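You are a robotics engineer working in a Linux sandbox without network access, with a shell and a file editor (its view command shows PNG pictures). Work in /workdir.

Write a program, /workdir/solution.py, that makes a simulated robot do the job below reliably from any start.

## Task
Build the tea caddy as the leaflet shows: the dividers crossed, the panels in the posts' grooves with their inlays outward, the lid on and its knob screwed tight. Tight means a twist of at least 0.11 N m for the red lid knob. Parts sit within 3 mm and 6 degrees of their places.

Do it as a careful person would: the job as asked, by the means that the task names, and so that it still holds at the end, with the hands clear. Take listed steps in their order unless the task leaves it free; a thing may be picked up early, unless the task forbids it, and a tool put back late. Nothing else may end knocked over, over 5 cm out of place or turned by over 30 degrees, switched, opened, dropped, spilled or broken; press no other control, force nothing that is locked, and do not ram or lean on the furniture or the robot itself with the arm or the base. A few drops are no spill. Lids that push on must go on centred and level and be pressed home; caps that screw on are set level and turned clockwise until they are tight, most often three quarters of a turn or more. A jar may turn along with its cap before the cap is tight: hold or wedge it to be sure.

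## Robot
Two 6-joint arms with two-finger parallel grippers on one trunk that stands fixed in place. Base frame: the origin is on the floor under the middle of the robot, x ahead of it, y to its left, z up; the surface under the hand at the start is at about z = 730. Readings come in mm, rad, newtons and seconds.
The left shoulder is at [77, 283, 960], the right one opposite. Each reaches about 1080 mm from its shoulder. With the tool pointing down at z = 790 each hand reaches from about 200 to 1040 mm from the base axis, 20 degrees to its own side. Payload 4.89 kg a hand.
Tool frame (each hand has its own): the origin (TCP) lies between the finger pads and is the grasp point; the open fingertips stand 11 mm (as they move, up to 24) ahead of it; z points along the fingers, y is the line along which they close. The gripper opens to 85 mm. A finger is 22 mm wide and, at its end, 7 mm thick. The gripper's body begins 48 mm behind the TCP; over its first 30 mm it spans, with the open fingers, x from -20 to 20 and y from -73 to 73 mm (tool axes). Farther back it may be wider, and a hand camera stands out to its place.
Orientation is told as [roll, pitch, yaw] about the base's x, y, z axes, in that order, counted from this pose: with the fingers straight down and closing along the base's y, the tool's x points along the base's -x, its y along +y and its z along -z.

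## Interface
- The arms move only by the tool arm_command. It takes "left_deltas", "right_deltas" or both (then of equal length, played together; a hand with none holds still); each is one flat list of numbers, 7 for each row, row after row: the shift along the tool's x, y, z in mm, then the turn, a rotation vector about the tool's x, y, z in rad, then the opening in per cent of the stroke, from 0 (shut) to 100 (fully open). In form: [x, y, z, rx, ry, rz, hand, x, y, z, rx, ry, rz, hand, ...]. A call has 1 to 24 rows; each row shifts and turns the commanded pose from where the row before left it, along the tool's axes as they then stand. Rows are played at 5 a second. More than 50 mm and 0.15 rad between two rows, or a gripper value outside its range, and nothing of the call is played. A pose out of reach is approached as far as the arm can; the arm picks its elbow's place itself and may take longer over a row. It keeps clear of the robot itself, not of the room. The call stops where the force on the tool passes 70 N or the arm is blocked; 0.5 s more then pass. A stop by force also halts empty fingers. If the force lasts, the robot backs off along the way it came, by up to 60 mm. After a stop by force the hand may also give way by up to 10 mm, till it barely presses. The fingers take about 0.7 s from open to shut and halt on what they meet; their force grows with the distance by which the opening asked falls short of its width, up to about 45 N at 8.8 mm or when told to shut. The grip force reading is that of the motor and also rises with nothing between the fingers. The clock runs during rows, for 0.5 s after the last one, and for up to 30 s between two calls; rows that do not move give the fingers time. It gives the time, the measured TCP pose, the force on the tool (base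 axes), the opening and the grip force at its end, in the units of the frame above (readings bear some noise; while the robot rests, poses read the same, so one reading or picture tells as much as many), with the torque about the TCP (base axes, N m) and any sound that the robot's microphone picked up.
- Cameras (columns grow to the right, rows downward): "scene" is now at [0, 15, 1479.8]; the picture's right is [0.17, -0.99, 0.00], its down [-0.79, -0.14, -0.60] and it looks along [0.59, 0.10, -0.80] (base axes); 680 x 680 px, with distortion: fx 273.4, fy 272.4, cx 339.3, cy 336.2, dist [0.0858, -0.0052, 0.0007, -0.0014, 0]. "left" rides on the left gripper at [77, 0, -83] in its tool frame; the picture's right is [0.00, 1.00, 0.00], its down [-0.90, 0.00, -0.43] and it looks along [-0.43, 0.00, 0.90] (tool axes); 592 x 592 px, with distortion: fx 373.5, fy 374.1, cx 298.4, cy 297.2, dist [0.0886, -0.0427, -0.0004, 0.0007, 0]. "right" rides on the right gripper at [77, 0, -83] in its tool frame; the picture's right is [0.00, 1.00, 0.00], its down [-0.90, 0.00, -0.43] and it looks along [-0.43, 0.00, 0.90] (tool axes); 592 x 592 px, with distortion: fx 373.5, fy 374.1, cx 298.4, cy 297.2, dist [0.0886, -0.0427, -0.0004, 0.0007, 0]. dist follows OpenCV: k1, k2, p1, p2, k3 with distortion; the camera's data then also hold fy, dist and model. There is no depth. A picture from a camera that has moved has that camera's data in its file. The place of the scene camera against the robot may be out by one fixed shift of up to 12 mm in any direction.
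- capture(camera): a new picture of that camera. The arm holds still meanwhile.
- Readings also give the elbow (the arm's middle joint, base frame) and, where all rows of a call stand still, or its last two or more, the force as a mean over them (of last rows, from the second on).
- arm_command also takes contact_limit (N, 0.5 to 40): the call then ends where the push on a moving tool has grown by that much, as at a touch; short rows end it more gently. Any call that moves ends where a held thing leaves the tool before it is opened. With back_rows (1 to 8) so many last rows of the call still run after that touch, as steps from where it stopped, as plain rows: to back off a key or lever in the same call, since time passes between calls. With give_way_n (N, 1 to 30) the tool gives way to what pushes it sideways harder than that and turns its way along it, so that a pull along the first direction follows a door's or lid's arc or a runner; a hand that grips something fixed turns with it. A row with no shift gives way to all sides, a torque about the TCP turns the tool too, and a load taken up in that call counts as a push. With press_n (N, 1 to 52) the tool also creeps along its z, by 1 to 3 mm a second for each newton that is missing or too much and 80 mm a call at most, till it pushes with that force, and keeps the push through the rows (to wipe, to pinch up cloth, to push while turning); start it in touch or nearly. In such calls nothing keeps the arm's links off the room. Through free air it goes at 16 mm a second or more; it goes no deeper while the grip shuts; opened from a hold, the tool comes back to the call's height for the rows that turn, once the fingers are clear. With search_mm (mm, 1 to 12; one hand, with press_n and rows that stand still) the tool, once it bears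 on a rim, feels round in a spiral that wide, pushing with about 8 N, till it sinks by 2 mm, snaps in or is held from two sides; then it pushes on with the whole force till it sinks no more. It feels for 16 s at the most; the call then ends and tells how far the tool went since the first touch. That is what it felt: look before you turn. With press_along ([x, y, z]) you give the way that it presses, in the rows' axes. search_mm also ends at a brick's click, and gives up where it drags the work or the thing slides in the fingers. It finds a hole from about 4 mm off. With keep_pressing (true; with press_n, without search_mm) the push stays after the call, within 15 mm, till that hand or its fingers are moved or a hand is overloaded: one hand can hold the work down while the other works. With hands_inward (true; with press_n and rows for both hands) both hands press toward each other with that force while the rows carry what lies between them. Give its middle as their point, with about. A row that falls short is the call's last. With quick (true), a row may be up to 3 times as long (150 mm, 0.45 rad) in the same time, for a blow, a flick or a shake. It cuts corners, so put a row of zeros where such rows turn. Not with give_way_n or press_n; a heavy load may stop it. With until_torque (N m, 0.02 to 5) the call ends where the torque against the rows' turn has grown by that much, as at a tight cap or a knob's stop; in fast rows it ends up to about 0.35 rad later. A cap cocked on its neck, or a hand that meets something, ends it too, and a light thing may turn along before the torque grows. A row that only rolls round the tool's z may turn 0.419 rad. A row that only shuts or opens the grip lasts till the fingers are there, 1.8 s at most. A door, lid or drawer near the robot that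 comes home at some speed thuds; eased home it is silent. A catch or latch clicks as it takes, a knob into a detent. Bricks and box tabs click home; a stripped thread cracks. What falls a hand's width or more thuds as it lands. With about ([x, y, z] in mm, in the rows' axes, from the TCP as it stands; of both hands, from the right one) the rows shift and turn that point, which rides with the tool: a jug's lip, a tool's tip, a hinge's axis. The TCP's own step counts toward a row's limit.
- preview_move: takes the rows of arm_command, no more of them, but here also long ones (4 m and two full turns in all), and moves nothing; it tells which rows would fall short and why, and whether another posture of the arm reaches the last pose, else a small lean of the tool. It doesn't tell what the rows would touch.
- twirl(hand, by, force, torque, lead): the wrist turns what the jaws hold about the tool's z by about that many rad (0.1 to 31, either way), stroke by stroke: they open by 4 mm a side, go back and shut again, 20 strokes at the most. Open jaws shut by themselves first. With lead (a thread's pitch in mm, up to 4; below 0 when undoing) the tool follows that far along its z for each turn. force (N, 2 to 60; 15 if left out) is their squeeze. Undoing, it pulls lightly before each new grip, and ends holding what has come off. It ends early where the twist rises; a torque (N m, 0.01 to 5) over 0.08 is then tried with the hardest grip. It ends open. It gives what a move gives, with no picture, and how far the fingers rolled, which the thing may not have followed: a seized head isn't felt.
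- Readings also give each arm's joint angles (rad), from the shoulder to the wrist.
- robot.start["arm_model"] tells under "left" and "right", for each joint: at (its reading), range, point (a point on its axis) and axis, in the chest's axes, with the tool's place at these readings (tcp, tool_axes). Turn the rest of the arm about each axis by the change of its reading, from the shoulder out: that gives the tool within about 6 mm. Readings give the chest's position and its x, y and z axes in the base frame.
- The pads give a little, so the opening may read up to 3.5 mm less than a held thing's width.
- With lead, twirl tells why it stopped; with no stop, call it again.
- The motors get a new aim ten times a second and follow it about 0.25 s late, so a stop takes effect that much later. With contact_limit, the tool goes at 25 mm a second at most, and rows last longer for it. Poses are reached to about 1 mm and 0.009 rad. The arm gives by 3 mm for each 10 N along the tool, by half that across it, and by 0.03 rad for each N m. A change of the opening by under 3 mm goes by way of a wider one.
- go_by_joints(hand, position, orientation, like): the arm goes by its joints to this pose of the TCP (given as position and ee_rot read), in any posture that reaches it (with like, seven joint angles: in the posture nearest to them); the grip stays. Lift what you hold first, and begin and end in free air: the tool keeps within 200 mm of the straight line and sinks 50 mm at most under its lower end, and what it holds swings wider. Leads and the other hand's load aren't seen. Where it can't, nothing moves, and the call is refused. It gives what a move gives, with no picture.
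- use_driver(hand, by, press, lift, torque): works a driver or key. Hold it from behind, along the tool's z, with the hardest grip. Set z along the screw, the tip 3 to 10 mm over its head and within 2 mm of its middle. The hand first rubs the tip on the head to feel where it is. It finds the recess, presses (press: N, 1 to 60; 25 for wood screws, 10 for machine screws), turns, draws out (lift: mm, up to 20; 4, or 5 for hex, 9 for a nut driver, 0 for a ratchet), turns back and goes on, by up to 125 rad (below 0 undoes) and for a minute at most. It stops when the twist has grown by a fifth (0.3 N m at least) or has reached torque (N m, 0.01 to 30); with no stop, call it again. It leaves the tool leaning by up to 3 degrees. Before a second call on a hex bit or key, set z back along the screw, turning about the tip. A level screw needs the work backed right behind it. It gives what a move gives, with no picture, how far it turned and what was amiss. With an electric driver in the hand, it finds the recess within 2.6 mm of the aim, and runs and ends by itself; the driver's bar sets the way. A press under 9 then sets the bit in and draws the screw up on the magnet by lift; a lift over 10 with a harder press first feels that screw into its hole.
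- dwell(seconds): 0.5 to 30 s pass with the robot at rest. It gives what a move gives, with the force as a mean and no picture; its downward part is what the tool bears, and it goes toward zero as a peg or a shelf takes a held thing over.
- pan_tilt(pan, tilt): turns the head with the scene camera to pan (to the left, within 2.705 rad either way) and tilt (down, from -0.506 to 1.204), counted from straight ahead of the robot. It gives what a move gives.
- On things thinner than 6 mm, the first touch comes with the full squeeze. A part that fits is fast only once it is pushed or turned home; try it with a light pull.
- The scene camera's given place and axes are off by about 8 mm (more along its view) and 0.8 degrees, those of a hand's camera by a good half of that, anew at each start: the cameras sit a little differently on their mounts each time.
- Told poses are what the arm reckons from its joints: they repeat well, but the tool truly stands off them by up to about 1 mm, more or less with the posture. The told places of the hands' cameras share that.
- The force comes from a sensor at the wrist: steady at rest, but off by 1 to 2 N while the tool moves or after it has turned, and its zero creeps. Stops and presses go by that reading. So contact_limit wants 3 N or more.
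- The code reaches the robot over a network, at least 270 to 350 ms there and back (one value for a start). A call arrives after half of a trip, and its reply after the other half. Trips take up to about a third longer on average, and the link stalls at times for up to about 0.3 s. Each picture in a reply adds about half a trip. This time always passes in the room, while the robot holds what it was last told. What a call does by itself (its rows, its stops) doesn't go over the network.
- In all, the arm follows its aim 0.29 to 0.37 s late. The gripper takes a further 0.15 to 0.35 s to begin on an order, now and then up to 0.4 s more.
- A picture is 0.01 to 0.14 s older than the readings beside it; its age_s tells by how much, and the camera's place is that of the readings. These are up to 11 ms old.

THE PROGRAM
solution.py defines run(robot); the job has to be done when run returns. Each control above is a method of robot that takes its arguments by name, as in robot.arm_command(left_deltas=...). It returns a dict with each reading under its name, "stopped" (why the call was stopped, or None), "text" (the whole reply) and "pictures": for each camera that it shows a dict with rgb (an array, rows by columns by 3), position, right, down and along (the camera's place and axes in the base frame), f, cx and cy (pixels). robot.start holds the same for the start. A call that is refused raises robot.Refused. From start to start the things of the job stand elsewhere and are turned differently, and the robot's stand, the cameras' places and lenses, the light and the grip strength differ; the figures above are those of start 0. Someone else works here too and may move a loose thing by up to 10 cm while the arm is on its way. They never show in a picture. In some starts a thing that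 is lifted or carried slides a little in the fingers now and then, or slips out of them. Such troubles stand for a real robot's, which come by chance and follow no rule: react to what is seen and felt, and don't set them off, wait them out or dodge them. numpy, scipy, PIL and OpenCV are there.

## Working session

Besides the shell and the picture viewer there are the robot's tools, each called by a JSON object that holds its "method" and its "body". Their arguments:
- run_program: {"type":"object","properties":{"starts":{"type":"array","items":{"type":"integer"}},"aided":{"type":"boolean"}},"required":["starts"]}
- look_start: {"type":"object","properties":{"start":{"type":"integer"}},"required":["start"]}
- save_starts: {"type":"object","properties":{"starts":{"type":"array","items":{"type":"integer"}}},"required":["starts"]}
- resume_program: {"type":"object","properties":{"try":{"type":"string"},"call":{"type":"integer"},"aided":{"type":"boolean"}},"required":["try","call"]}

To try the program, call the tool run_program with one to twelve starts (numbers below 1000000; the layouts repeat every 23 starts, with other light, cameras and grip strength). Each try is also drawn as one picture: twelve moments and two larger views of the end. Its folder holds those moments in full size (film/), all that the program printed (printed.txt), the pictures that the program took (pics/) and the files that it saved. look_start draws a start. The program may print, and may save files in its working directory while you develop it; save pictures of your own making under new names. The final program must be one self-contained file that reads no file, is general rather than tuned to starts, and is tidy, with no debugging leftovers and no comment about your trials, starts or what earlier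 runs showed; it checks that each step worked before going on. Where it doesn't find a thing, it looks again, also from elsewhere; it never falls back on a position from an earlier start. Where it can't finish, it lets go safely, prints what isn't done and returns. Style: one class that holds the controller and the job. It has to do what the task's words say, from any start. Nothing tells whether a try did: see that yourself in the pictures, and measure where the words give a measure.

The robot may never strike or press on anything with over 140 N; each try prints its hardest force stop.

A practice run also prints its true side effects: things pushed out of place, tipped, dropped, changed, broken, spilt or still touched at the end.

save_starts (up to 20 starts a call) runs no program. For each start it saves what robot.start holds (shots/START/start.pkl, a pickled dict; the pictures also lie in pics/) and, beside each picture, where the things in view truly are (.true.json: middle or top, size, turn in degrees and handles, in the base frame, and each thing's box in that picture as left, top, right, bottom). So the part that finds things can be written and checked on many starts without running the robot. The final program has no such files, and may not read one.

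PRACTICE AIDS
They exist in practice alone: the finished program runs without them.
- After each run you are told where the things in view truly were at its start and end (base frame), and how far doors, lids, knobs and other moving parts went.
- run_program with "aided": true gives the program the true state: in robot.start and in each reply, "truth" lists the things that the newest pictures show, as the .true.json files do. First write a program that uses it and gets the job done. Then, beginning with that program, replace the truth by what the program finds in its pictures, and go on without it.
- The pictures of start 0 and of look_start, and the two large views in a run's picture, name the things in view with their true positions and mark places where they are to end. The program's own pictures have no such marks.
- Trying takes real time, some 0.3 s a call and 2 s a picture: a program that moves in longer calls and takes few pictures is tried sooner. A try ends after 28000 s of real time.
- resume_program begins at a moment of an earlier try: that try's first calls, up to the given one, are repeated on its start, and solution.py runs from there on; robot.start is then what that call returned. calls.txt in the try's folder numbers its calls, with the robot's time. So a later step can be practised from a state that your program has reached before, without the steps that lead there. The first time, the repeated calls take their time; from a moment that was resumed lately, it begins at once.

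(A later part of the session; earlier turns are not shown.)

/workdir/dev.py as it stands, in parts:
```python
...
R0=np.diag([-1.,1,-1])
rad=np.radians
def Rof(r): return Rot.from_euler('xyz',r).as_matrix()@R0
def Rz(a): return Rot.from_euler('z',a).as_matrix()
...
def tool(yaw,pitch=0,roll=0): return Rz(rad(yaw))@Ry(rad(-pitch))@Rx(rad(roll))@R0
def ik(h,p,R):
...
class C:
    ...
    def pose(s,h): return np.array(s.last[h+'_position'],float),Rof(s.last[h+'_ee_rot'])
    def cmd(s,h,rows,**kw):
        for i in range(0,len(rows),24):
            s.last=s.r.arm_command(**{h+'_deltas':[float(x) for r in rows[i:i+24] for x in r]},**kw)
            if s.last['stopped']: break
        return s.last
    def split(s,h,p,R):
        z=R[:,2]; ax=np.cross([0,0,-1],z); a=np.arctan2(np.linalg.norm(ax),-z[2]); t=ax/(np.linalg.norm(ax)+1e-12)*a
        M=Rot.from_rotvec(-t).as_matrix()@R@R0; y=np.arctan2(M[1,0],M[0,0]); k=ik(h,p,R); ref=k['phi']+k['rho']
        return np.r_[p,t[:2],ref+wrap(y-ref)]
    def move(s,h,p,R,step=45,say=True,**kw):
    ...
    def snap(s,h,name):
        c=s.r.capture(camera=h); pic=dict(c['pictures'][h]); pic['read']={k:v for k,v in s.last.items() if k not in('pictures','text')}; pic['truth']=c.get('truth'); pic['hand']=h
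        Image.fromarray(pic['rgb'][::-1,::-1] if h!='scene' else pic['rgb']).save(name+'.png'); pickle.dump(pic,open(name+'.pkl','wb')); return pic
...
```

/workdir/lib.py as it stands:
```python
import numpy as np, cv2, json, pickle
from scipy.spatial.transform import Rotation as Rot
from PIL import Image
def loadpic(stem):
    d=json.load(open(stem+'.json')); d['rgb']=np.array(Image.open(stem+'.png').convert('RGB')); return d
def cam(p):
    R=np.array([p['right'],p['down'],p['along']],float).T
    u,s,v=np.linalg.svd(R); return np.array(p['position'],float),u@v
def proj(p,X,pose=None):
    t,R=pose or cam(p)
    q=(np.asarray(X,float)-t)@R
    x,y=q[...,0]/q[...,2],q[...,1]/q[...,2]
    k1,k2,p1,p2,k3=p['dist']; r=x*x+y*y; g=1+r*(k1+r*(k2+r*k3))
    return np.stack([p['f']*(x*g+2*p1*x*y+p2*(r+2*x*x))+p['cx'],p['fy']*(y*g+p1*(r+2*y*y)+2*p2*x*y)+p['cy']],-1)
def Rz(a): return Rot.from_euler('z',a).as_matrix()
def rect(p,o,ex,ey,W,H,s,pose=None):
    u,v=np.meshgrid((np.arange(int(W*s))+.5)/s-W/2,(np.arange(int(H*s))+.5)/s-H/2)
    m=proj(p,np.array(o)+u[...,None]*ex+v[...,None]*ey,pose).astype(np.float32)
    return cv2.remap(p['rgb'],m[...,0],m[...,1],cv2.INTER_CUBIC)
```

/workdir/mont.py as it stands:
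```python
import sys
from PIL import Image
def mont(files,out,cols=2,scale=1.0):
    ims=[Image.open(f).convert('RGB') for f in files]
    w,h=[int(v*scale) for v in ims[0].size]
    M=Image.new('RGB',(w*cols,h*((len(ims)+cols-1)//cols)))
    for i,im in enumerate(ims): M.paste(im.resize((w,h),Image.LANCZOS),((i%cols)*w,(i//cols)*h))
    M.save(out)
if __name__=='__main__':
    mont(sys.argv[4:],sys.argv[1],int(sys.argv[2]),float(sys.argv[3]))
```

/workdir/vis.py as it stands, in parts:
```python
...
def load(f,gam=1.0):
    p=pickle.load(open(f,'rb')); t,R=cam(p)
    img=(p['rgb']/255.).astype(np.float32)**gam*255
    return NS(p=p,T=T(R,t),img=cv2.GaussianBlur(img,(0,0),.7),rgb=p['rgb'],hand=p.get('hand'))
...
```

{"method": "run_program", "body": {"starts": [0,1,4]}}

```text
start 0: the program ran to its end; ended at 71 s after 60 calls; force stops 0; side effects: none; picture: runs/010_start0/film.png
truly, at the start (base frame, mm): grooved corner post middle [768.0, 13.0, 763.0], turned 128.0 degrees; inlaid side panel middle [788.0, 407.0, 767.0], turned -135.0 degrees; slotted divider middle [887.0, 506.0, 759.0], turned -135.0 degrees; grooved corner post middle [691.0, 13.0, 772.0], turned 13.0 degrees; inlaid side panel middle [837.0, 358.0, 767.0], turned -135.0 degrees; slotted divider middle [936.0, 457.0, 759.0], turned -135.0 degrees; grooved corner post middle [561.0, 327.0, 763.0], turned 95.0 degrees; inlaid side panel middle [885.0, 310.0, 767.0], turned -135.0 degrees; slotted divider middle [984.0, 409.0, 759.0], turned -135.0 degrees; grooved corner post middle [971.0, 165.0, 763.0], turned -95.0 degrees; inlaid side panel middle [933.0, 262.0, 767.0], turned -135.0 degrees; slotted divider middle [1032.0, 361.0, 759.0], turned -135.0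 degrees; veneered caddy lid middle [539.0, 78.0, 756.0], turned 2.0 degrees; red lid knob middle [553.0, 299.0, 745.0], turned 153.0 degrees; caddy base middle [704.0, 230.0, 749.0], turned -135.0 degrees; caddy parts board middle [732.0, 202.0, 740.0], turned -135.0 degrees
truly, at the end (base frame, mm): grooved corner post middle [768.0, 13.0, 763.0], turned 128.0 degrees; inlaid side panel middle [788.0, 407.0, 767.0], turned -135.0 degrees; slotted divider middle [887.0, 506.0, 759.0], turned -135.0 degrees; grooved corner post middle [691.0, 13.0, 772.0], turned 13.0 degrees; inlaid side panel middle [837.0, 358.0, 767.0], turned -135.0 degrees; slotted divider middle [936.0, 457.0, 759.0], turned -135.0 degrees; grooved corner post middle [561.0, 327.0, 763.0], turned 95.0 degrees; inlaid side panel middle [885.0, 310.0, 767.0], turned -135.0 degrees; slotted divider middle [984.0, 409.0, 759.0], turned -135.0 degrees; grooved corner post middle [971.0, 165.0, 763.0], turned -95.0 degrees; inlaid side panel middle [933.0, 262.0, 767.0], turned -135.0 degrees; slotted divider middle [1032.0, 361.0, 759.0], turned -135.0 degrees; veneered caddy lid middle [539.0, 78.0, 756.0], turned 2.0 degrees; red lid knob middle [553.0, 299.0, 745.0], turned 153.0 degrees; caddy base middle [704.0, 230.0, 749.0], turned -135.0 degrees; caddy parts board middle [732.0, 202.0, 740.0], turned -135.0 degrees
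951.1] [-0.004, -0.208, 0.525] [2.  0.8 1.3] [-1.7 -1.  -2.4]
yz [701.1 251.2 950.8] [-0.004, -0.208, 0.525] [1.8 1.5 1. ] [-1.7 -1.  -2.4]
yz [701.1 251.2 950.8] [-0.004, -0.208, 0.525] [1.8 1.5 1. ] [-1.7 -1.  -2.4]
yz [701.1 251.2 950.8] [-0.004, -0.208, 0.525] [1.8 1.5 1. ] [-1.7 -1.  -2.4]
yz [701.1 251.2 950.8] [-0.004, -0.208, 0.525] [1.8 1.5 1. ] [-1.7 -1.  -2.4]
yz [701.1 251.2 950.8] [-0.004, -0.208, 0.525] [1.8 1.5 1. ] [-1.7 -1.  -2.4]
yz [701.1 252.4 951. ] [-0.004, -0.208, 0.525] [1.8 2.7 1.2] [-1.7 -1.  -2.4]
yz [701.1 252.3 951. ] [-0.004, -0.208, 0.525] [1.8 2.6 1.2] [-1.7 -1.  -2.4]
yz [701.1 252.3 951. ] [-0.004, -0.208, 0.525] [1.8 2.6 1.2] [-1.7 -1.  -2.4]
yz [701.  252.3 952. ] [-0.004, -0.208, 0.525] [1.7 2.6 2.2] [-1.7 -1.  -2.4]
rz [701.  252.3 951.9] [-0.004, -0.208, 0.525] [1.7 2.6 2.1] [-1.7 -1.  -2.4]
rz [701.  252.3 952. ] [-0.004, -0.208, 0.525] [1.7 2.6 2.2] [-1.7 -1.  -2.4]
rz [701.  252.3 952. ] [-0.004, -0.208, 0.525] [1.7 2.6 2.2] [-1.7 -1.  -2.4]
rz [701.  252.3 952. ] [-0.004, -0.208, 0.534] [1.7 2.6 2.2] [-1.7 -1.   6.6]
rz [701.  252.3 952. ] [-0.004, -0.208, 0.534] [1.7 2.6 2.2] [-1.7 -1.   6.6]
rz [701.  252.3 952. ] [-0.004, -0.208, 0.534] [1.7 2.6 2.2] [-1.7 -1.   6.6]
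rz [701.  252.3 952. ] [-0.004, -0.208, 0.534] [1.7 2.6 2.2] [-1.7 -1.   6.6]
rz [701.  252.3 952. ] [-0.004, -0.208, 0.534] [1.7 2.6 2.2] [-1.7 -1.   6.6]
rz [701.  252.2 952. ] [-0.004, -0.208, 0.543] [1.7 2.5 2.2] [-1.7 -1.  15.6]
rz [701.  252.3 952. ] [-0.004, -0.208, 0.543] [1.7 2.6 2.2] [-1.7 -1.  15.6]
rz [701.  252.3 952. ] [-0.004, -0.208, 0.543] [1.7 2.6 2.2] [-1.7 -1.  15.6]
rz [701.  252.3 952. ] [-0.004, -0.208, 0.543] [1.7 2.6 2.2] [-1.7 -1.  15.6]
rx [701.  252.3 952. ] [-0.004, -0.208, 0.543] [1.7 2.6 2.2] [-1.7 -1.  15.6]
rx [700.8 253.  952. ] [0.005, -0.211, 0.541] [1.5 3.3 2.2] [ 7.4  0.9 15.5]
rx [700.8 253.  952. ] [0.005, -0.211, 0.541] [1.5 3.3 2.2] [ 7.4  0.9 15.5]
rx [700.8 253.  952. ] [0.005, -0.211, 0.541] [1.5 3.3 2.2] [ 7.4  0.9 15.5]
rx [700.9 253.  952. ] [0.005, -0.211, 0.541] [1.6 3.3 2.2] [ 7.4  0.9 15.5]
rx [700.8 253.  951.9] [0.014, -0.213, 0.548] [1.5 3.3 2.1] [16.   3.7 24.3]
rx [700.9 252.8 952. ] [0.014, -0.215, 0.548] [1.6 3.1 2.2] [17.   2.  24.4]
rx [700.9 252.8 952. ] [0.014, -0.215, 0.548] [1.6 3.1 2.2] [17.   2.  24.4]
rx [700.9 252.8 952. ] [0.014, -0.215, 0.548] [1.6 3.1 2.2] [17.   2.  24.4]
rx [700.9 252.8 952. ] [0.014, -0.215, 0.548] [1.6 3.1 2.2] [17.   2.  24.4]
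wall 1166.8794734477997 71.1

start 1: the program ran to its end; ended at 72 s after 60 calls; force stops 0; side effects: none; picture: runs/010_start1/film.png
truly, at the start (base frame, mm): grooved corner post middle [628.0, -35.0, 772.0], turned -1.0 degrees; inlaid side panel middle [824.0, 371.0, 767.0], turned -135.0 degrees; slotted divider middle [923.0, 470.0, 759.0], turned -135.0 degrees; grooved corner post middle [719.0, 356.0, 763.0], turned -164.0 degrees; inlaid side panel middle [872.0, 323.0, 767.0], turned -135.0 degrees; slotted divider middle [971.0, 422.0, 759.0], turned -135.0 degrees; grooved corner post middle [556.0, 229.0, 763.0], turned -72.0 degrees; inlaid side panel middle [920.0, 275.0, 767.0], turned -135.0 degrees; slotted divider middle [1019.0, 374.0, 759.0], turned -135.0 degrees; grooved corner post middle [713.0, -85.0, 750.0], turned -118.0 degrees; inlaid side panel middle [968.0, 227.0, 767.0], turned -135.0 degrees; slotted divider middle [1067.0, 326.0, 759.0], turned -135.0 degrees; veneered caddy lid middle [532.0, 80.0, 756.0], turned -141.0 degrees; red lid knob middle [408.0, -161.0, 745.0], turned 99.0 degrees; caddy leaflet middle [973.0, -123.0, 863.0], turned -124.0 degrees; caddy base middle [739.0, 194.0, 749.0], turned -135.0 degrees
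truly, at the end (base frame, mm): grooved corner post middle [628.0, -35.0, 772.0], turned -1.0 degrees; inlaid side panel middle [824.0, 371.0, 767.0], turned -135.0 degrees; slotted divider middle [923.0, 470.0, 759.0], turned -135.0 degrees; grooved corner post middle [719.0, 356.0, 763.0], turned -164.0 degrees; inlaid side panel middle [872.0, 323.0, 767.0], turned -135.0 degrees; slotted divider middle [971.0, 422.0, 759.0], turned -135.0 degrees; grooved corner post middle [556.0, 229.0, 763.0], turned -72.0 degrees; inlaid side panel middle [920.0, 275.0, 767.0], turned -135.0 degrees; slotted divider middle [1019.0, 374.0, 759.0], turned -135.0 degrees; grooved corner post middle [713.0, -85.0, 750.0], turned -118.0 degrees; inlaid side panel middle [968.0, 227.0, 767.0], turned -135.0 degrees; slotted divider middle [1067.0, 326.0, 759.0], turned -135.0 degrees; veneered caddy lid middle [532.0, 80.0, 756.0], turned -141.0 degrees; red lid knob middle [408.0, -161.0, 745.0], turned 99.0 degrees; caddy base middle [739.0, 194.0, 749.0], turned -135.0 degrees; caddy parts board middle [767.0, 166.0, 740.0], turned -135.0 degrees
[701.7 250.9 950.7] [-0.004, -0.211, 0.52] [1.2 0.8 1. ] [-1.7 -1.  -0.4]
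yz [701.7 250.9 950.7] [-0.004, -0.211, 0.52] [1.2 0.8 1. ] [-1.7 -1.  -0.4]
yz [701.7 250.9 950.7] [-0.004, -0.211, 0.52] [1.2 0.8 1. ] [-1.7 -1.  -0.4]
yz [701.5 251.7 951.5] [-0.004, -0.211, 0.52] [1.  1.6 1.8] [-1.7 -1.  -0.4]
yz [701.5 251.6 951.4] [-0.004, -0.211, 0.52] [1.  1.5 1.7] [-1.7 -1.  -0.4]
yz [701.5 251.6 951.4] [-0.004, -0.211, 0.52] [1.  1.5 1.7] [-1.7 -1.  -0.4]
yz [701.5 251.6 951.4] [-0.004, -0.211, 0.52] [1.  1.5 1.7] [-1.7 -1.  -0.4]
yz [701.6 252.7 951.6] [-0.004, -0.211, 0.52] [1.1 2.6 1.9] [-1.7 -1.  -0.4]
yz [701.6 252.6 951.6] [-0.004, -0.211, 0.52] [1.1 2.5 1.9] [-1.7 -1.  -0.4]
yz [701.6 252.6 951.6] [-0.004, -0.211, 0.52] [1.1 2.5 1.9] [-1.7 -1.  -0.4]
rz [701.6 252.5 951.6] [-0.003, -0.211, 0.527] [1.1 2.4 1.9] [-0.8 -0.5  6.8]
rz [701.6 252.6 951.6] [-0.003, -0.211, 0.529] [1.1 2.5 1.9] [-0.8 -0.5  8.8]
rz [701.6 252.6 951.6] [-0.003, -0.211, 0.529] [1.1 2.5 1.9] [-0.8 -0.5  8.8]
rz [701.6 252.6 951.6] [-0.003, -0.211, 0.529] [1.1 2.5 1.9] [-0.8 -0.5  8.8]
rz [701.6 252.6 951.6] [-0.003, -0.211, 0.529] [1.1 2.5 1.9] [-0.8 -0.5  8.8]
rz [701.6 252.5 951.6] [-0.004, -0.211, 0.537] [1.1 2.4 1.9] [-1.7 -1.  16.6]
rz [701.6 252.5 951.6] [-0.004, -0.211, 0.537] [1.1 2.4 1.9] [-1.7 -1.  16.6]
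rz [701.6 252.5 951.6] [-0.004, -0.211, 0.537] [1.1 2.4 1.9] [-1.7 -1.  16.6]
rz [701.6 252.5 951.6] [-0.004, -0.211, 0.537] [1.1 2.4 1.9] [-1.7 -1.  16.6]
rz [701.6 252.5 951.7] [-0.003, -0.211, 0.546] [1.1 2.4 2. ] [-0.8 -0.5 25.8]
rz [701.6 252.5 951.7] [-0.003, -0.211, 0.546] [1.1 2.4 2. ] [-0.8 -0.5 25.8]
rz [701.6 252.5 951.7] [-0.003, -0.211, 0.546] [1.1 2.4 2. ] [-0.8 -0.5 25.8]
rx [701.6 252.5 951.7] [-0.003, -0.211, 0.546] [1.1 2.4 2. ] [-0.8 -0.5 25.8]
rx [701.6 252.5 951.7] [-0.003, -0.211, 0.546] [1.1 2.4 2. ] [-0.8 -0.5 25.8]
rx [701.6 252.4 951.7] [0.005, -0.215, 0.544] [1.1 2.3 2. ] [ 7.9  0.  25.5]
rx [701.6 252.4 951.7] [0.005, -0.215, 0.544] [1.1 2.3 2. ] [ 7.9  0.  25.5]
rx [701.6 252.4 951.7] [0.005, -0.215, 0.544] [1.1 2.3 2. ] [ 7.9  0.  25.5]
rx [701.6 252.4 951.7] [0.005, -0.215, 0.544] [1.1 2.3 2. ] [ 7.9  0.  25.5]
rx [701.6 252.3 951.7] [0.012, -0.22, 0.543] [1.1 2.2 2. ] [16.4 -0.8 26. ]
rx [701.6 252.3 951.7] [0.012, -0.22, 0.543] [1.1 2.2 2. ] [16.4 -0.8 26. ]
rx [701.6 252.3 951.7] [0.012, -0.22, 0.543] [1.1 2.2 2. ] [16.4 -0.8 26. ]
rx [701.6 252.3 951.7] [0.012, -0.22, 0.543] [1.1 2.2 2. ] [16.4 -0.8 26. ]
wall 1170.5316815376282 71.6

start 4: the program ran to its end; ended at 67 s after 60 calls; force stops 0; side effects: none; picture: runs/010_start4/film.png
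truly, at the start (base frame, mm): grooved corner post middle [858.0, 64.0, 772.0], turned -118.0 degrees; inlaid side panel middle [824.0, 371.0, 767.0], turned -135.0 degrees; slotted divider middle [923.0, 470.0, 759.0], turned -135.0 degrees; grooved corner post middle [632.0, 304.0, 763.0], turned -64.0 degrees; inlaid side panel middle [872.0, 323.0, 767.0], turned -135.0 degrees; slotted divider middle [971.0, 422.0, 759.0], turned -135.0 degrees; grooved corner post middle [522.0, -58.0, 772.0], turned -74.0 degrees; inlaid side panel middle [920.0, 275.0, 767.0], turned -135.0 degrees; slotted divider middle [1019.0, 374.0, 759.0], turned -135.0 degrees; grooved corner post middle [467.0, -25.0, 772.0], turned 35.0 degrees; inlaid side panel middle [968.0, 227.0, 767.0], turned -135.0 degrees; slotted divider middle [1067.0, 326.0, 759.0], turned -135.0 degrees; veneered caddy lid middle [694.0, -92.0, 756.0], turned 48.0 degrees; red lid knob middle [437.0, -106.0, 745.0], turned -164.0 degrees; caddy base middle [739.0, 194.0, 749.0], turned -135.0 degrees; caddy leaflet middle [964.0, -117.0, 863.0], turned -131.0 degrees
truly, at the end (base frame, mm): grooved corner post middle [858.0, 64.0, 772.0], turned -118.0 degrees; inlaid side panel middle [824.0, 371.0, 767.0], turned -135.0 degrees; slotted divider middle [923.0, 470.0, 759.0], turned -135.0 degrees; grooved corner post middle [632.0, 304.0, 763.0], turned -64.0 degrees; inlaid side panel middle [872.0, 323.0, 767.0], turned -135.0 degrees; slotted divider middle [971.0, 422.0, 759.0], turned -135.0 degrees; grooved corner post middle [522.0, -58.0, 772.0], turned -74.0 degrees; inlaid side panel middle [920.0, 275.0, 767.0], turned -135.0 degrees; slotted divider middle [1019.0, 374.0, 759.0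], turned -135.0 degrees; grooved corner post middle [467.0, -25.0, 772.0], turned 35.0 degrees; inlaid side panel middle [968.0, 227.0, 767.0], turned -135.0 degrees; slotted divider middle [1067.0, 326.0, 759.0], turned -135.0 degrees; veneered caddy lid middle [694.0, -92.0, 756.0], turned 48.0 degrees; red lid knob middle [437.0, -106.0, 745.0], turned -164.0 degrees; caddy base middle [739.0, 194.0, 749.0], turned -135.0 degrees; caddy parts board middle [767.0, 166.0, 740.0], turned -135.0 degrees
 [2.  0.4 1.5] [ 0.5 -0.9  0. ]
yz [701.7 251.1 950.8] [0.003, -0.209, 0.52] [1.7 1.2 1.6] [ 0.5 -0.9  0. ]
yz [701.6 251.  950.8] [0.003, -0.209, 0.52] [1.6 1.1 1.6] [ 0.5 -0.9  0. ]
yz [701.6 251.  950.8] [0.003, -0.209, 0.52] [1.6 1.1 1.6] [ 0.5 -0.9  0. ]
yz [701.6 251.  950.8] [0.003, -0.209, 0.52] [1.6 1.1 1.6] [ 0.5 -0.9  0. ]
yz [700.7 252.  950.8] [0.003, -0.209, 0.52] [0.7 2.1 1.6] [ 0.5 -0.9  0. ]
yz [700.7 251.9 950.7] [0.003, -0.209, 0.52] [0.7 2.  1.5] [ 0.5 -0.9  0. ]
yz [700.7 251.9 950.7] [0.003, -0.209, 0.52] [0.7 2.  1.5] [ 0.5 -0.9  0. ]
yz [700.7 251.9 950.7] [0.003, -0.209, 0.52] [0.7 2.  1.5] [ 0.5 -0.9  0. ]
yz [700.7 251.9 951.8] [0.003, -0.209, 0.52] [0.7 2.  2.6] [ 0.5 -0.9  0. ]
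yz [700.8 252.9 952. ] [0.003, -0.209, 0.52] [0.8 3.  2.8] [ 0.5 -0.9  0. ]
rz [700.8 252.9 952. ] [0.003, -0.209, 0.52] [0.8 3.  2.8] [ 0.5 -0.9  0. ]
rz [700.8 252.9 952. ] [0.004, -0.21, 0.529] [0.8 3.  2.8] [ 1.8 -1.2  9.2]
rz [700.8 252.9 952. ] [0.004, -0.21, 0.529] [0.8 3.  2.8] [ 1.8 -1.2  9.2]
rz [700.8 252.9 952. ] [0.004, -0.21, 0.529] [0.8 3.  2.8] [ 1.8 -1.2  9.2]
rz [700.8 252.9 952. ] [0.004, -0.21, 0.529] [0.8 3.  2.8] [ 1.8 -1.2  9.2]
rz [700.8 252.9 952. ] [0.004, -0.21, 0.529] [0.8 3.  2.8] [ 1.8 -1.2  9.2]
rz [700.8 252.8 952. ] [0.003, -0.209, 0.538] [0.8 2.9 2.8] [ 0.5 -0.9 18. ]
rz [700.8 252.8 952. ] [0.003, -0.209, 0.538] [0.8 2.9 2.8] [ 0.5 -0.9 18. ]
rz [700.8 252.8 952. ] [0.003, -0.209, 0.538] [0.8 2.9 2.8] [ 0.5 -0.9 18. ]
rz [700.8 252.8 952. ] [0.003, -0.209, 0.538] [0.8 2.9 2.8] [ 0.5 -0.9 18. ]
rz [700.8 252.8 952. ] [0.003, -0.21, 0.546] [0.8 2.9 2.8] [ 1.  -1.7 26. ]
rz [700.8 252.8 952. ] [0.003, -0.21, 0.546] [0.8 2.9 2.8] [ 1.  -1.7 26. ]
rx [700.8 252.8 952. ] [0.003, -0.21, 0.546] [0.8 2.9 2.8] [ 1.  -1.7 26. ]
rx [700.8 252.8 952. ] [0.003, -0.21, 0.546] [0.8 2.9 2.8] [ 1.  -1.7 26. ]
rx [700.8 252.8 952. ] [0.003, -0.21, 0.546] [0.8 2.9 2.8] [ 1.  -1.7 26. ]
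rx [700.8 252.8 952. ] [0.012, -0.213, 0.545] [0.8 2.9 2.8] [10.1  0.2 26.9]
rx [700.9 252.7 952. ] [0.01, -0.213, 0.545] [0.9 2.8 2.8] [ 8.4 -0.8 26.5]
rx [700.9 252.7 952. ] [0.01, -0.213, 0.545] [0.9 2.8 2.8] [ 8.4 -0.8 26.5]
rx [700.9 252.7 952. ] [0.01, -0.213, 0.545] [0.9 2.8 2.8] [ 8.4 -0.8 26.5]
rx [700.8 252.7 952. ] [0.01, -0.213, 0.545] [0.8 2.8 2.8] [ 8.4 -0.8 26.5]
rx [700.8 252.5 951.9] [0.019, -0.217, 0.543] [0.8 2.6 2.7] [18.   0.2 26.4]
rx [700.8 252.6 952. ] [0.019, -0.218, 0.543] [0.8 2.7 2.8] [18.5 -0.7 26.4]
wall 1155.4059000015259 66.5
```

```bash
cd /workdir; for d in $(ls -d runs/*|tail -3); do grep wall $d/printed.txt; done; cat $(ls -d runs/*|tail -1)/printed.txt
```

```text
wall 1064.8244619369507 /workdir/runs/010_start0 True 2264
wall 1166.8794734477997 71.1
wall 1067.0141315460205 /workdir/runs/010_start1 True 2272
wall 1170.5316815376282 71.6
wall 1059.930047750473 /workdir/runs/010_start4 True 2256
wall 1155.4059000015259 66.5
wall 1059.930047750473 /workdir/runs/010_start4 True 2256
left to [700. 250. 950.] err [ 0.  -0.1 -0.8] [ 0.002  0.003 -0.003] d 556 rho 0.61 F [0.8, -0.4, -1.2] None
zero [699.8 250.  949.3] [0.003, -0.209, 0.52] [-0.2  0.1  0.1] [ 0.5 -0.9  0. ]
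x [699.8 250.  949.3] [0.003, -0.209, 0.52] [-0.2  0.1  0.1] [ 0.5 -0.9  0. ]
x [700.3 250.  950.2] [0.003, -0.209, 0.52] [0.3 0.1 1. ] [ 0.5 -0.9  0. ]
x [700.  250.  949.9] [0.003, -0.209, 0.52] [0.  0.1 0.7] [ 0.5 -0.9  0. ]
x [701.  250.  949.8] [0.003, -0.209, 0.52] [1.  0.1 0.6] [ 0.5 -0.9  0. ]
x [701.  249.9 949.9] [0.003, -0.209, 0.52] [1.  0.  0.7] [ 0.5 -0.9  0. ]
x [701.  250.  949.9] [0.003, -0.209, 0.52] [1.  0.1 0.7] [ 0.5 -0.9  0. ]
x [701.  249.9 949.9] [0.003, -0.209, 0.52] [1.  0.  0.7] [ 0.5 -0.9  0. ]
x [701.  249.9 949.9] [0.003, -0.209, 0.52] [1.  0.  0.7] [ 0.5 -0.9  0. ]
x [701.9 250.1 949.7] [0.003, -0.209, 0.52] [1.9 0.2 0.5] [ 0.5 -0.9  0. ]
x [701.8 250.1 949.8] [0.003, -0.209, 0.52] [1.8 0.2 0.6] [ 0.5 -0.9  0. ]
x [701.8 250.1 949.8] [0.003, -0.209, 0.52] [1.8 0.2 0.6] [ 0.5 -0.9  0. ]
x [701.8 250.1 949.8] [0.003, -0.209, 0.52] [1.8 0.2 0.6] [ 0.5 -0.9  0. ]
x [702.9 250.2 951. ] [0.003, -0.209, 0.52] [2.9 0.3 1.8] [ 0.5 -0.9  0. ]
x [702.9 250.2 951. ] [0.003, -0.209, 0.52] [2.9 0.3 1.8] [ 0.5 -0.9  0. ]
x [702.9 250.2 951. ] [0.003, -0.209, 0.52] [2.9 0.3 1.8] [ 0.5 -0.9  0. ]
x [702.9 250.2 951. ] [0.003, -0.209, 0.52] [2.9 0.3 1.8] [ 0.5 -0.9  0. ]
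-x [702.9 250.2 951. ] [0.003, -0.209, 0.52] [2.9 0.3 1.8] [ 0.5 -0.9  0. ]
-x [702.9 250.2 951. ] [0.003, -0.209, 0.52] [2.9 0.3 1.8] [ 0.5 -0.9  0. ]
-x [702.9 250.2 951. ] [0.003, -0.209, 0.52] [2.9 0.3 1.8] [ 0.5 -0.9  0. ]
-x [702.9 250.2 951. ] [0.003, -0.209, 0.52] [2.9 0.3 1.8] [ 0.5 -0.9  0. ]
-x [702.  250.2 950.8] [0.003, -0.209, 0.52] [2.  0.3 1.6] [ 0.5 -0.9  0. ]
-x [702.  250.3 950.7] [0.003, -0.209, 0.52] [2.  0.4 1.5] [ 0.5 -0.9  0. ]
-x [702.  250.3 950.7] [0.003, -0.209, 0.52] [2.  0.4 1.5] [ 0.5 -0.9  0. ]
-x [702.  250.3 950.7] [0.003, -0.209, 0.52] [2.  0.4 1.5] [ 0.5 -0.9  0. ]
yz [702.  250.3 950.7] [0.003, -0.209, 0.52] [2.  0.4 1.5] [ 0.5 -0.9  0. ]
yz [702.  250.3 950.7] [0.003, -0.209, 0.52] [2.  0.4 1.5] [ 0.5 -0.9  0. ]
yz [701.7 251.1 950.8] [0.003, -0.209, 0.52] [1.7 1.2 1.6] [ 0.5 -0.9  0. ]
yz [701.6 251.  950.8] [0.003, -0.209, 0.52] [1.6 1.1 1.6] [ 0.5 -0.9  0. ]
yz [701.6 251.  950.8] [0.003, -0.209, 0.52] [1.6 1.1 1.6] [ 0.5 -0.9  0. ]
yz [701.6 251.  950.8] [0.003, -0.209, 0.52] [1.6 1.1 1.6] [ 0.5 -0.9  0. ]
yz [700.7 252.  950.8] [0.003, -0.209, 0.52] [0.7 2.1 1.6] [ 0.5 -0.9  0. ]
yz [700.7 251.9 950.7] [0.003, -0.209, 0.52] [0.7 2.  1.5] [ 0.5 -0.9  0. ]
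yz [700.7 251.9 950.7] [0.003, -0.209, 0.52] [0.7 2.  1.5] [ 0.5 -0.9  0. ]
yz [700.7 251.9 950.7] [0.003, -0.209, 0.52] [0.7 2.  1.5] [ 0.5 -0.9  0. ]
yz [700.7 251.9 951.8] [0.003, -0.209, 0.52] [0.7 2.  2.6] [ 0.5 -0.9  0. ]
yz [700.8 252.9 952. ] [0.003, -0.209, 0.52] [0.8 3.  2.8] [ 0.5 -0.9  0. ]
rz [700.8 252.9 952. ] [0.003, -0.209, 0.52] [0.8 3.  2.8] [ 0.5 -0.9  0. ]
rz [700.8 252.9 952. ] [0.004, -0.21, 0.529] [0.8 3.  2.8] [ 1.8 -1.2  9.2]
rz [700.8 252.9 952. ] [0.004, -0.21, 0.529] [0.8 3.  2.8] [ 1.8 -1.2  9.2]
rz [700.8 252.9 952. ] [0.004, -0.21, 0.529] [0.8 3.  2.8] [ 1.8 -1.2  9.2]
rz [700.8 252.9 952. ] [0.004, -0.21, 0.529] [0.8 3.  2.8] [ 1.8 -1.2  9.2]
rz [700.8 252.9 952. ] [0.004, -0.21, 0.529] [0.8 3.  2.8] [ 1.8 -1.2  9.2]
rz [700.8 252.8 952. ] [0.003, -0.209, 0.538] [0.8 2.9 2.8] [ 0.5 -0.9 18. ]
rz [700.8 252.8 952. ] [0.003, -0.209, 0.538] [0.8 2.9 2.8] [ 0.5 -0.9 18. ]
rz [700.8 252.8 952. ] [0.003, -0.209, 0.538] [0.8 2.9 2.8] [ 0.5 -0.9 18. ]
rz [700.8 252.8 952. ] [0.003, -0.209, 0.538] [0.8 2.9 2.8] [ 0.5 -0.9 18. ]
rz [700.8 252.8 952. ] [0.003, -0.21, 0.546] [0.8 2.9 2.8] [ 1.  -1.7 26. ]
rz [700.8 252.8 952. ] [0.003, -0.21, 0.546] [0.8 2.9 2.8] [ 1.  -1.7 26. ]
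rx [700.8 252.8 952. ] [0.003, -0.21, 0.546] [0.8 2.9 2.8] [ 1.  -1.7 26. ]
rx [700.8 252.8 952. ] [0.003, -0.21, 0.546] [0.8 2.9 2.8] [ 1.  -1.7 26. ]
rx [700.8 252.8 952. ] [0.003, -0.21, 0.546] [0.8 2.9 2.8] [ 1.  -1.7 26. ]
rx [700.8 252.8 952. ] [0.012, -0.213, 0.545] [0.8 2.9 2.8] [10.1  0.2 26.9]
rx [700.9 252.7 952. ] [0.01, -0.213, 0.545] [0.9 2.8 2.8] [ 8.4 -0.8 26.5]
rx [700.9 252.7 952. ] [0.01, -0.213, 0.545] [0.9 2.8 2.8] [ 8.4 -0.8 26.5]
rx [700.9 252.7 952. ] [0.01, -0.213, 0.545] [0.9 2.8 2.8] [ 8.4 -0.8 26.5]
rx [700.8 252.7 952. ] [0.01, -0.213, 0.545] [0.8 2.8 2.8] [ 8.4 -0.8 26.5]
rx [700.8 252.5 951.9] [0.019, -0.217, 0.543] [0.8 2.6 2.7] [18.   0.2 26.4]
rx [700.8 252.6 952. ] [0.019, -0.218, 0.543] [0.8 2.7 2.8] [18.5 -0.7 26.4]
wall 1155.4059000015259 66.5
```

```bash
cd /workdir && python3 - <<'E'
import pickle,numpy as np
from dev import *
from lib import cam
for s in range(0,26,3):
    S=pickle.load(open(f'shots/{s}/start.pkl','rb'));o=[]
    for h in('left','right'):
        p=S['pictures'][h];t,Rc=cam(p);Rt=Rof(S[h+'_ee_rot'])
        o+=[np.round(Rt.T@(t-S[h+'_position']),1),np.round(np.degrees(Rot.from_matrix(Rt.T@Rc@Rz(-np.pi/2)).as_rotvec()),2),p['f'],p['rgb'].shape[0]]
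    print(s,*o,S['left_position'],S['right_position'],S['head pan, tilt'],S['pictures']['scene']['f'])
E
python3 mont.py m1.png 3 1.0 runs/008_start0/lidunder.png runs/008_start0/lidunder2.png runs/008_start0/lidside.png runs/005_start1/knob1.png runs/008_start0/knob1.png runs/008_start0/gripside.png
```

```text
0 [ 76.9  -0.4 -83.4] [  0.04 -25.48   0.04] 373.5 592 [ 77.    0.4 -84.6] [  0.06 -25.47   0.07] 373.5 592 [660.3, 359.1, 1015.2] [622.2, -149.2, 1052.3] [0.173, 0.93] 273.4
3 [ 77.2  -0.4 -83.3] [ -0.04 -25.51  -0.07] 373.5 592 [ 76.9  -0.2 -84. ] [ -0.07 -25.46  -0.05] 373.5 592 [549.1, 499.9, 1046.8] [559.1, -37.6, 1046.5] [0.26, 0.913] 315.0
6 [ 77.3   0.4 -83.1] [ 2.000e-02 -2.554e+01  0.000e+00] 373.5 592 [ 76.6   0.1 -84.2] [  0.06 -25.54  -0.05] 373.5 592 [681.1, 429.2, 1053.6] [557.4, -60.8, 1009.8] [0.204, 0.756] 227.4
9 [ 77.    0.4 -83.1] [ 3.000e-02 -2.561e+01 -1.000e-02] 373.5 592 [ 76.9  -0.4 -84.3] [ 1.000e-02 -2.551e+01 -9.000e-02] 373.5 592 [597.1, 382.9, 1060.5] [609.4, -181.1, 1068.5] [0.103, 0.873] 235.0
12 [ 76.5   0.4 -83.1] [ -0.05 -25.55   0.03] 373.5 592 [ 76.7  -0.4 -84.1] [ -0.09 -25.52   0.05] 373.5 592 [666.2, 430.0, 1066.7] [549.9, -108.4, 1046.2] [0.12, 0.911] 324.2
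15 [ 76.5   0.  -83.2] [  0.06 -25.45   0.06] 373.5 592 [ 76.9  -0.1 -84. ] [  0.09 -25.46   0.09] 373.5 592 [636.0, 370.8, 1002.5] [690.1, -268.1, 1048.1] [0.147, 0.895] 231.1
18 [ 76.1  -0.1 -83.5] [-1.000e-02 -2.555e+01 -5.000e-02] 373.5 592 [ 77.3   0.4 -84.6] [-2.000e-02 -2.549e+01 -1.000e-02] 373.5 592 [686.5, 327.1, 1000.4] [650.1, -220.2, 1070.5] [0.155, 0.935] 258.2
21 [ 77.5   0.3 -83.2] [ 1.000e-02 -2.555e+01  3.000e-02] 373.5 592 [ 76.4   0.1 -84.6] [  0.03 -25.59   0.09] 373.5 592 [596.2, 402.8, 1079.2] [556.5, -67.4, 1046.4] [0.047, 0.846] 306.0
24 [ 77.1   0.7 -83.6] [-1.000e-02 -2.547e+01 -1.000e-02] 373.5 592 [ 76.7  -0.2 -84.3] [ 1.000e-02 -2.543e+01 -4.000e-02] 373.5 592 [618.4, 405.4, 986.3] [555.8, -74.2, 1065.9] [0.054, 0.946] 302.4
```

View /workdir/m1.png

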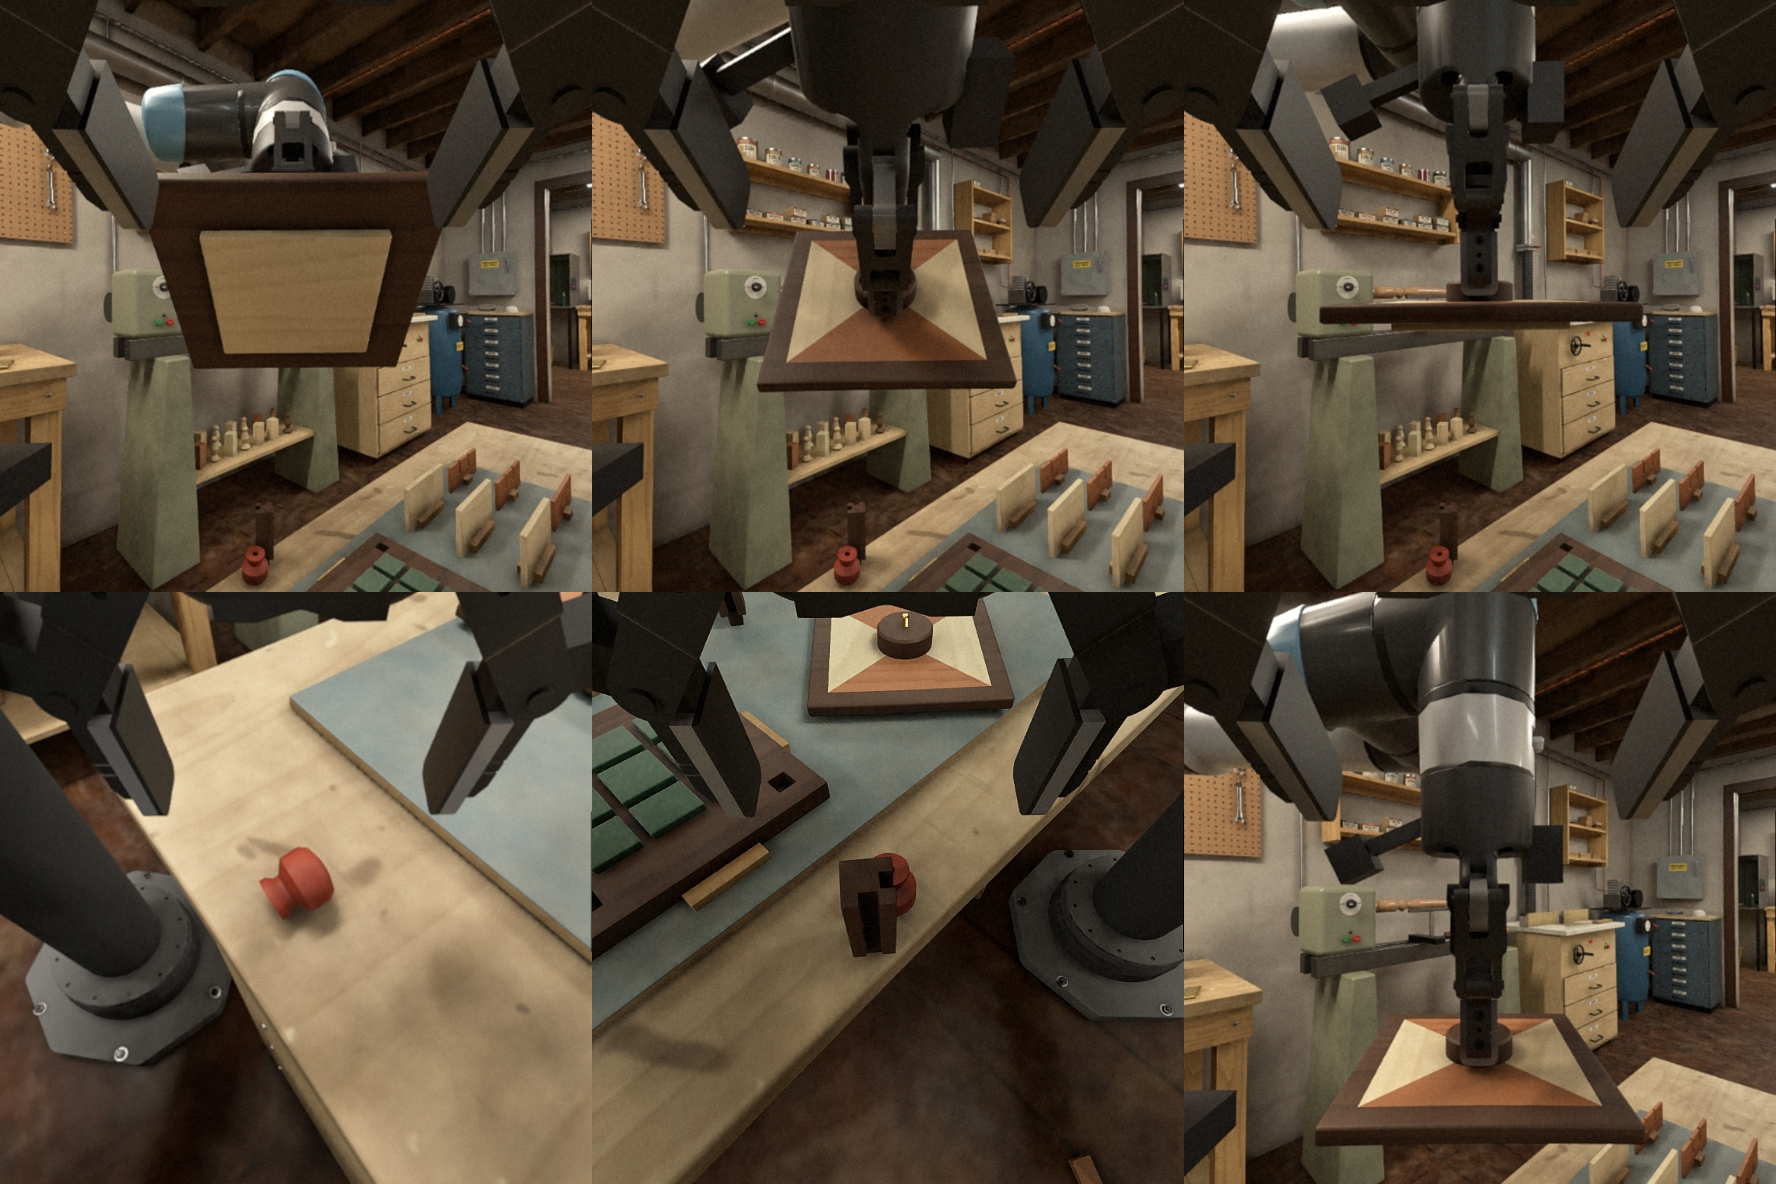

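```bash
cd /workdir && df -h . | tail -1; ls runs/009_start4/pics | head -5; ls runs/009_start4/pics | wc -l; cat > exp.py <<'E'
def run(robot):
    c=C(robot)
    T=robot.start['truth']; get=lambda T,n:[t for t in T if n in t['name']]
    b=get(T,'caddy base')[0]; B=np.array([*b['centre'][:2],755.]); Q=Rz(rad(b['yaw']))
    h='left' if B[1]>0 else 'right'; o='right' if h=='left' else 'left'; sg=1 if h=='left' else -1
    log=open('log.txt','w')
    import builtins
    def look(t,dist,az,el,name):
        R=tool(az,90-el-25.47); a=R@np.array([-.43,0,.9028])
        p=np.array(t)-a*dist-R@np.array([77,0,-83]); c.move(h,p,R,say=False)
        print(name,np.round(c.pose(h)[0]-p,1),'d %.0f'%ik(h,p,R)['d'],c.last['stopped'],file=log,flush=True)
        pic=dict(robot.capture(camera=h)['pictures'][h]); pic['read']={k:v for k,v in c.last.items() if k not in('pictures','text')}; pic['hand']=h
        pickle.dump(pic,open(name+'.pkl','wb'))
    def az(p): return np.degrees(np.arctan2(p[1]-420*sg,p[0]-60))
    c.move(o,[450,-420*sg,1080],R0,say=False)
    p,R=c.pose(h); c.move(h,[*B[:2]-60*np.array([np.cos(rad(az(B))),np.sin(rad(az(B)))]),1020],tool(az(B)),say=False)
    for i,(a,e,d) in enumerate([(0,65,300),(-90,82,240),(-90,48,240),(0,45,240),(90,48,240),(90,82,240)]):
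        look(B,d,az(B)+a,e,'cal%d'%i)
    G=[(430,-40),(250,-40),(60,-40),(-130,-60),(-290,-40),(-280,170),(-110,190),(70,190),(250,190),(420,170)]
    for i,(x,y) in enumerate(G):
        t=B+Q@[x,y,-20]
        for el in(62,55,48,42):
            a=az(t)+(15 if i<5 else -15);R=tool(a,90-el-25.47);p=t-R@np.array([-.43,0,.9028])*340-R@np.array([77,0,-83])
            if ik(h,p,R)['d']<800:break
        look(t,340,a,el,'sur%d'%i)
    pickle.dump(robot.start,open('start.pkl','wb'))
    lid=get(T,'veneer');kn=get(T,'knob')
    if not lid or not kn or kn[0]['tilt']>5: return
    lid=np.array(lid[0]['centre']);kn=np.array(kn[0]['centre'])
    def st(tag):
        r=c.last;print(tag,r['time'],r[h+'_position'],r[h+'_ee_rot'],'F',r[h+'_force'],'T',r[h+'_wrist_torque'],'gap',r[h+'_finger_gap'],r['stopped'],[l for l in r['text'].split('\n') if not l.startswith(('left_','right_','time','chest','head','stopped','truth'))][:6],file=log,flush=True)
    def vert(dz,n,**k):
        R=c.pose(h)[1];c.cmd(h,[[*(R.T@[0,0,dz/n]),0,0,0,c.g[h]]]*n,**k)
    def tr(name):
        T=c.snap(h,name)['truth'];print('   ',[(t['centre'],t['yaw'],t['tilt']) for t in get(T,'veneer')+get(T,'knob')],file=log,flush=True);return T
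    def mv(p,R): c.move(h,p,R,say=False)
    R=tool(az(kn));c.g[h]=55;mv([*kn[:2],900],R);mv([*kn[:2],kn[2]+85],R);k2=get(tr('k0'),'knob')
    if k2: kn=np.array(k2[0]['centre'])
    mv([*kn[:2],kn[2]+60],R);vert(-41,10,contact_limit=6);c.g[h]=0;vert(0,1);st('grip');vert(100,4)
    mv([*lid[:2],880],R);l2=get(tr('k1'),'veneer')
    if l2: lid=np.array(l2[0]['centre'])
    top=lid[2]+17.5
    mv([*lid[:2],top+34+8],R);mv([*lid[:2],top+34+3],R);tr('k2');vert(-14,14,contact_limit=4);st('down (stud top %.1f)'%(top+34));tr('k3')
    mode=int(B[0]+kn[0])%3;print('mode',mode,file=log)
    if mode==0:
        c.cmd(h,[[0]*7]*3,press_n=10,search_mm=2);st('search')
    if mode==1:
        c.cmd(h,[[0,0,0,0,0,.3,0]]*8,press_n=5);st('turn')
    for k in range(3):
        c.last=robot.twirl(hand=h,by=12,force=20,torque=.15,lead=1.0);st('twirl');tr('k4%d'%k)
        if c.last['stopped'] and 'nothing' in c.last['stopped']:break
    c.g[h]=100;vert(0,1);vert(60,2);tr('k5')
E
cat dev.py exp.py > solution.py
```

```text
/dev/vda        252G  1.9G   80G   3% /
000_left.json
000_left.png
000_right.json
000_right.png
000_scene.json
92
```

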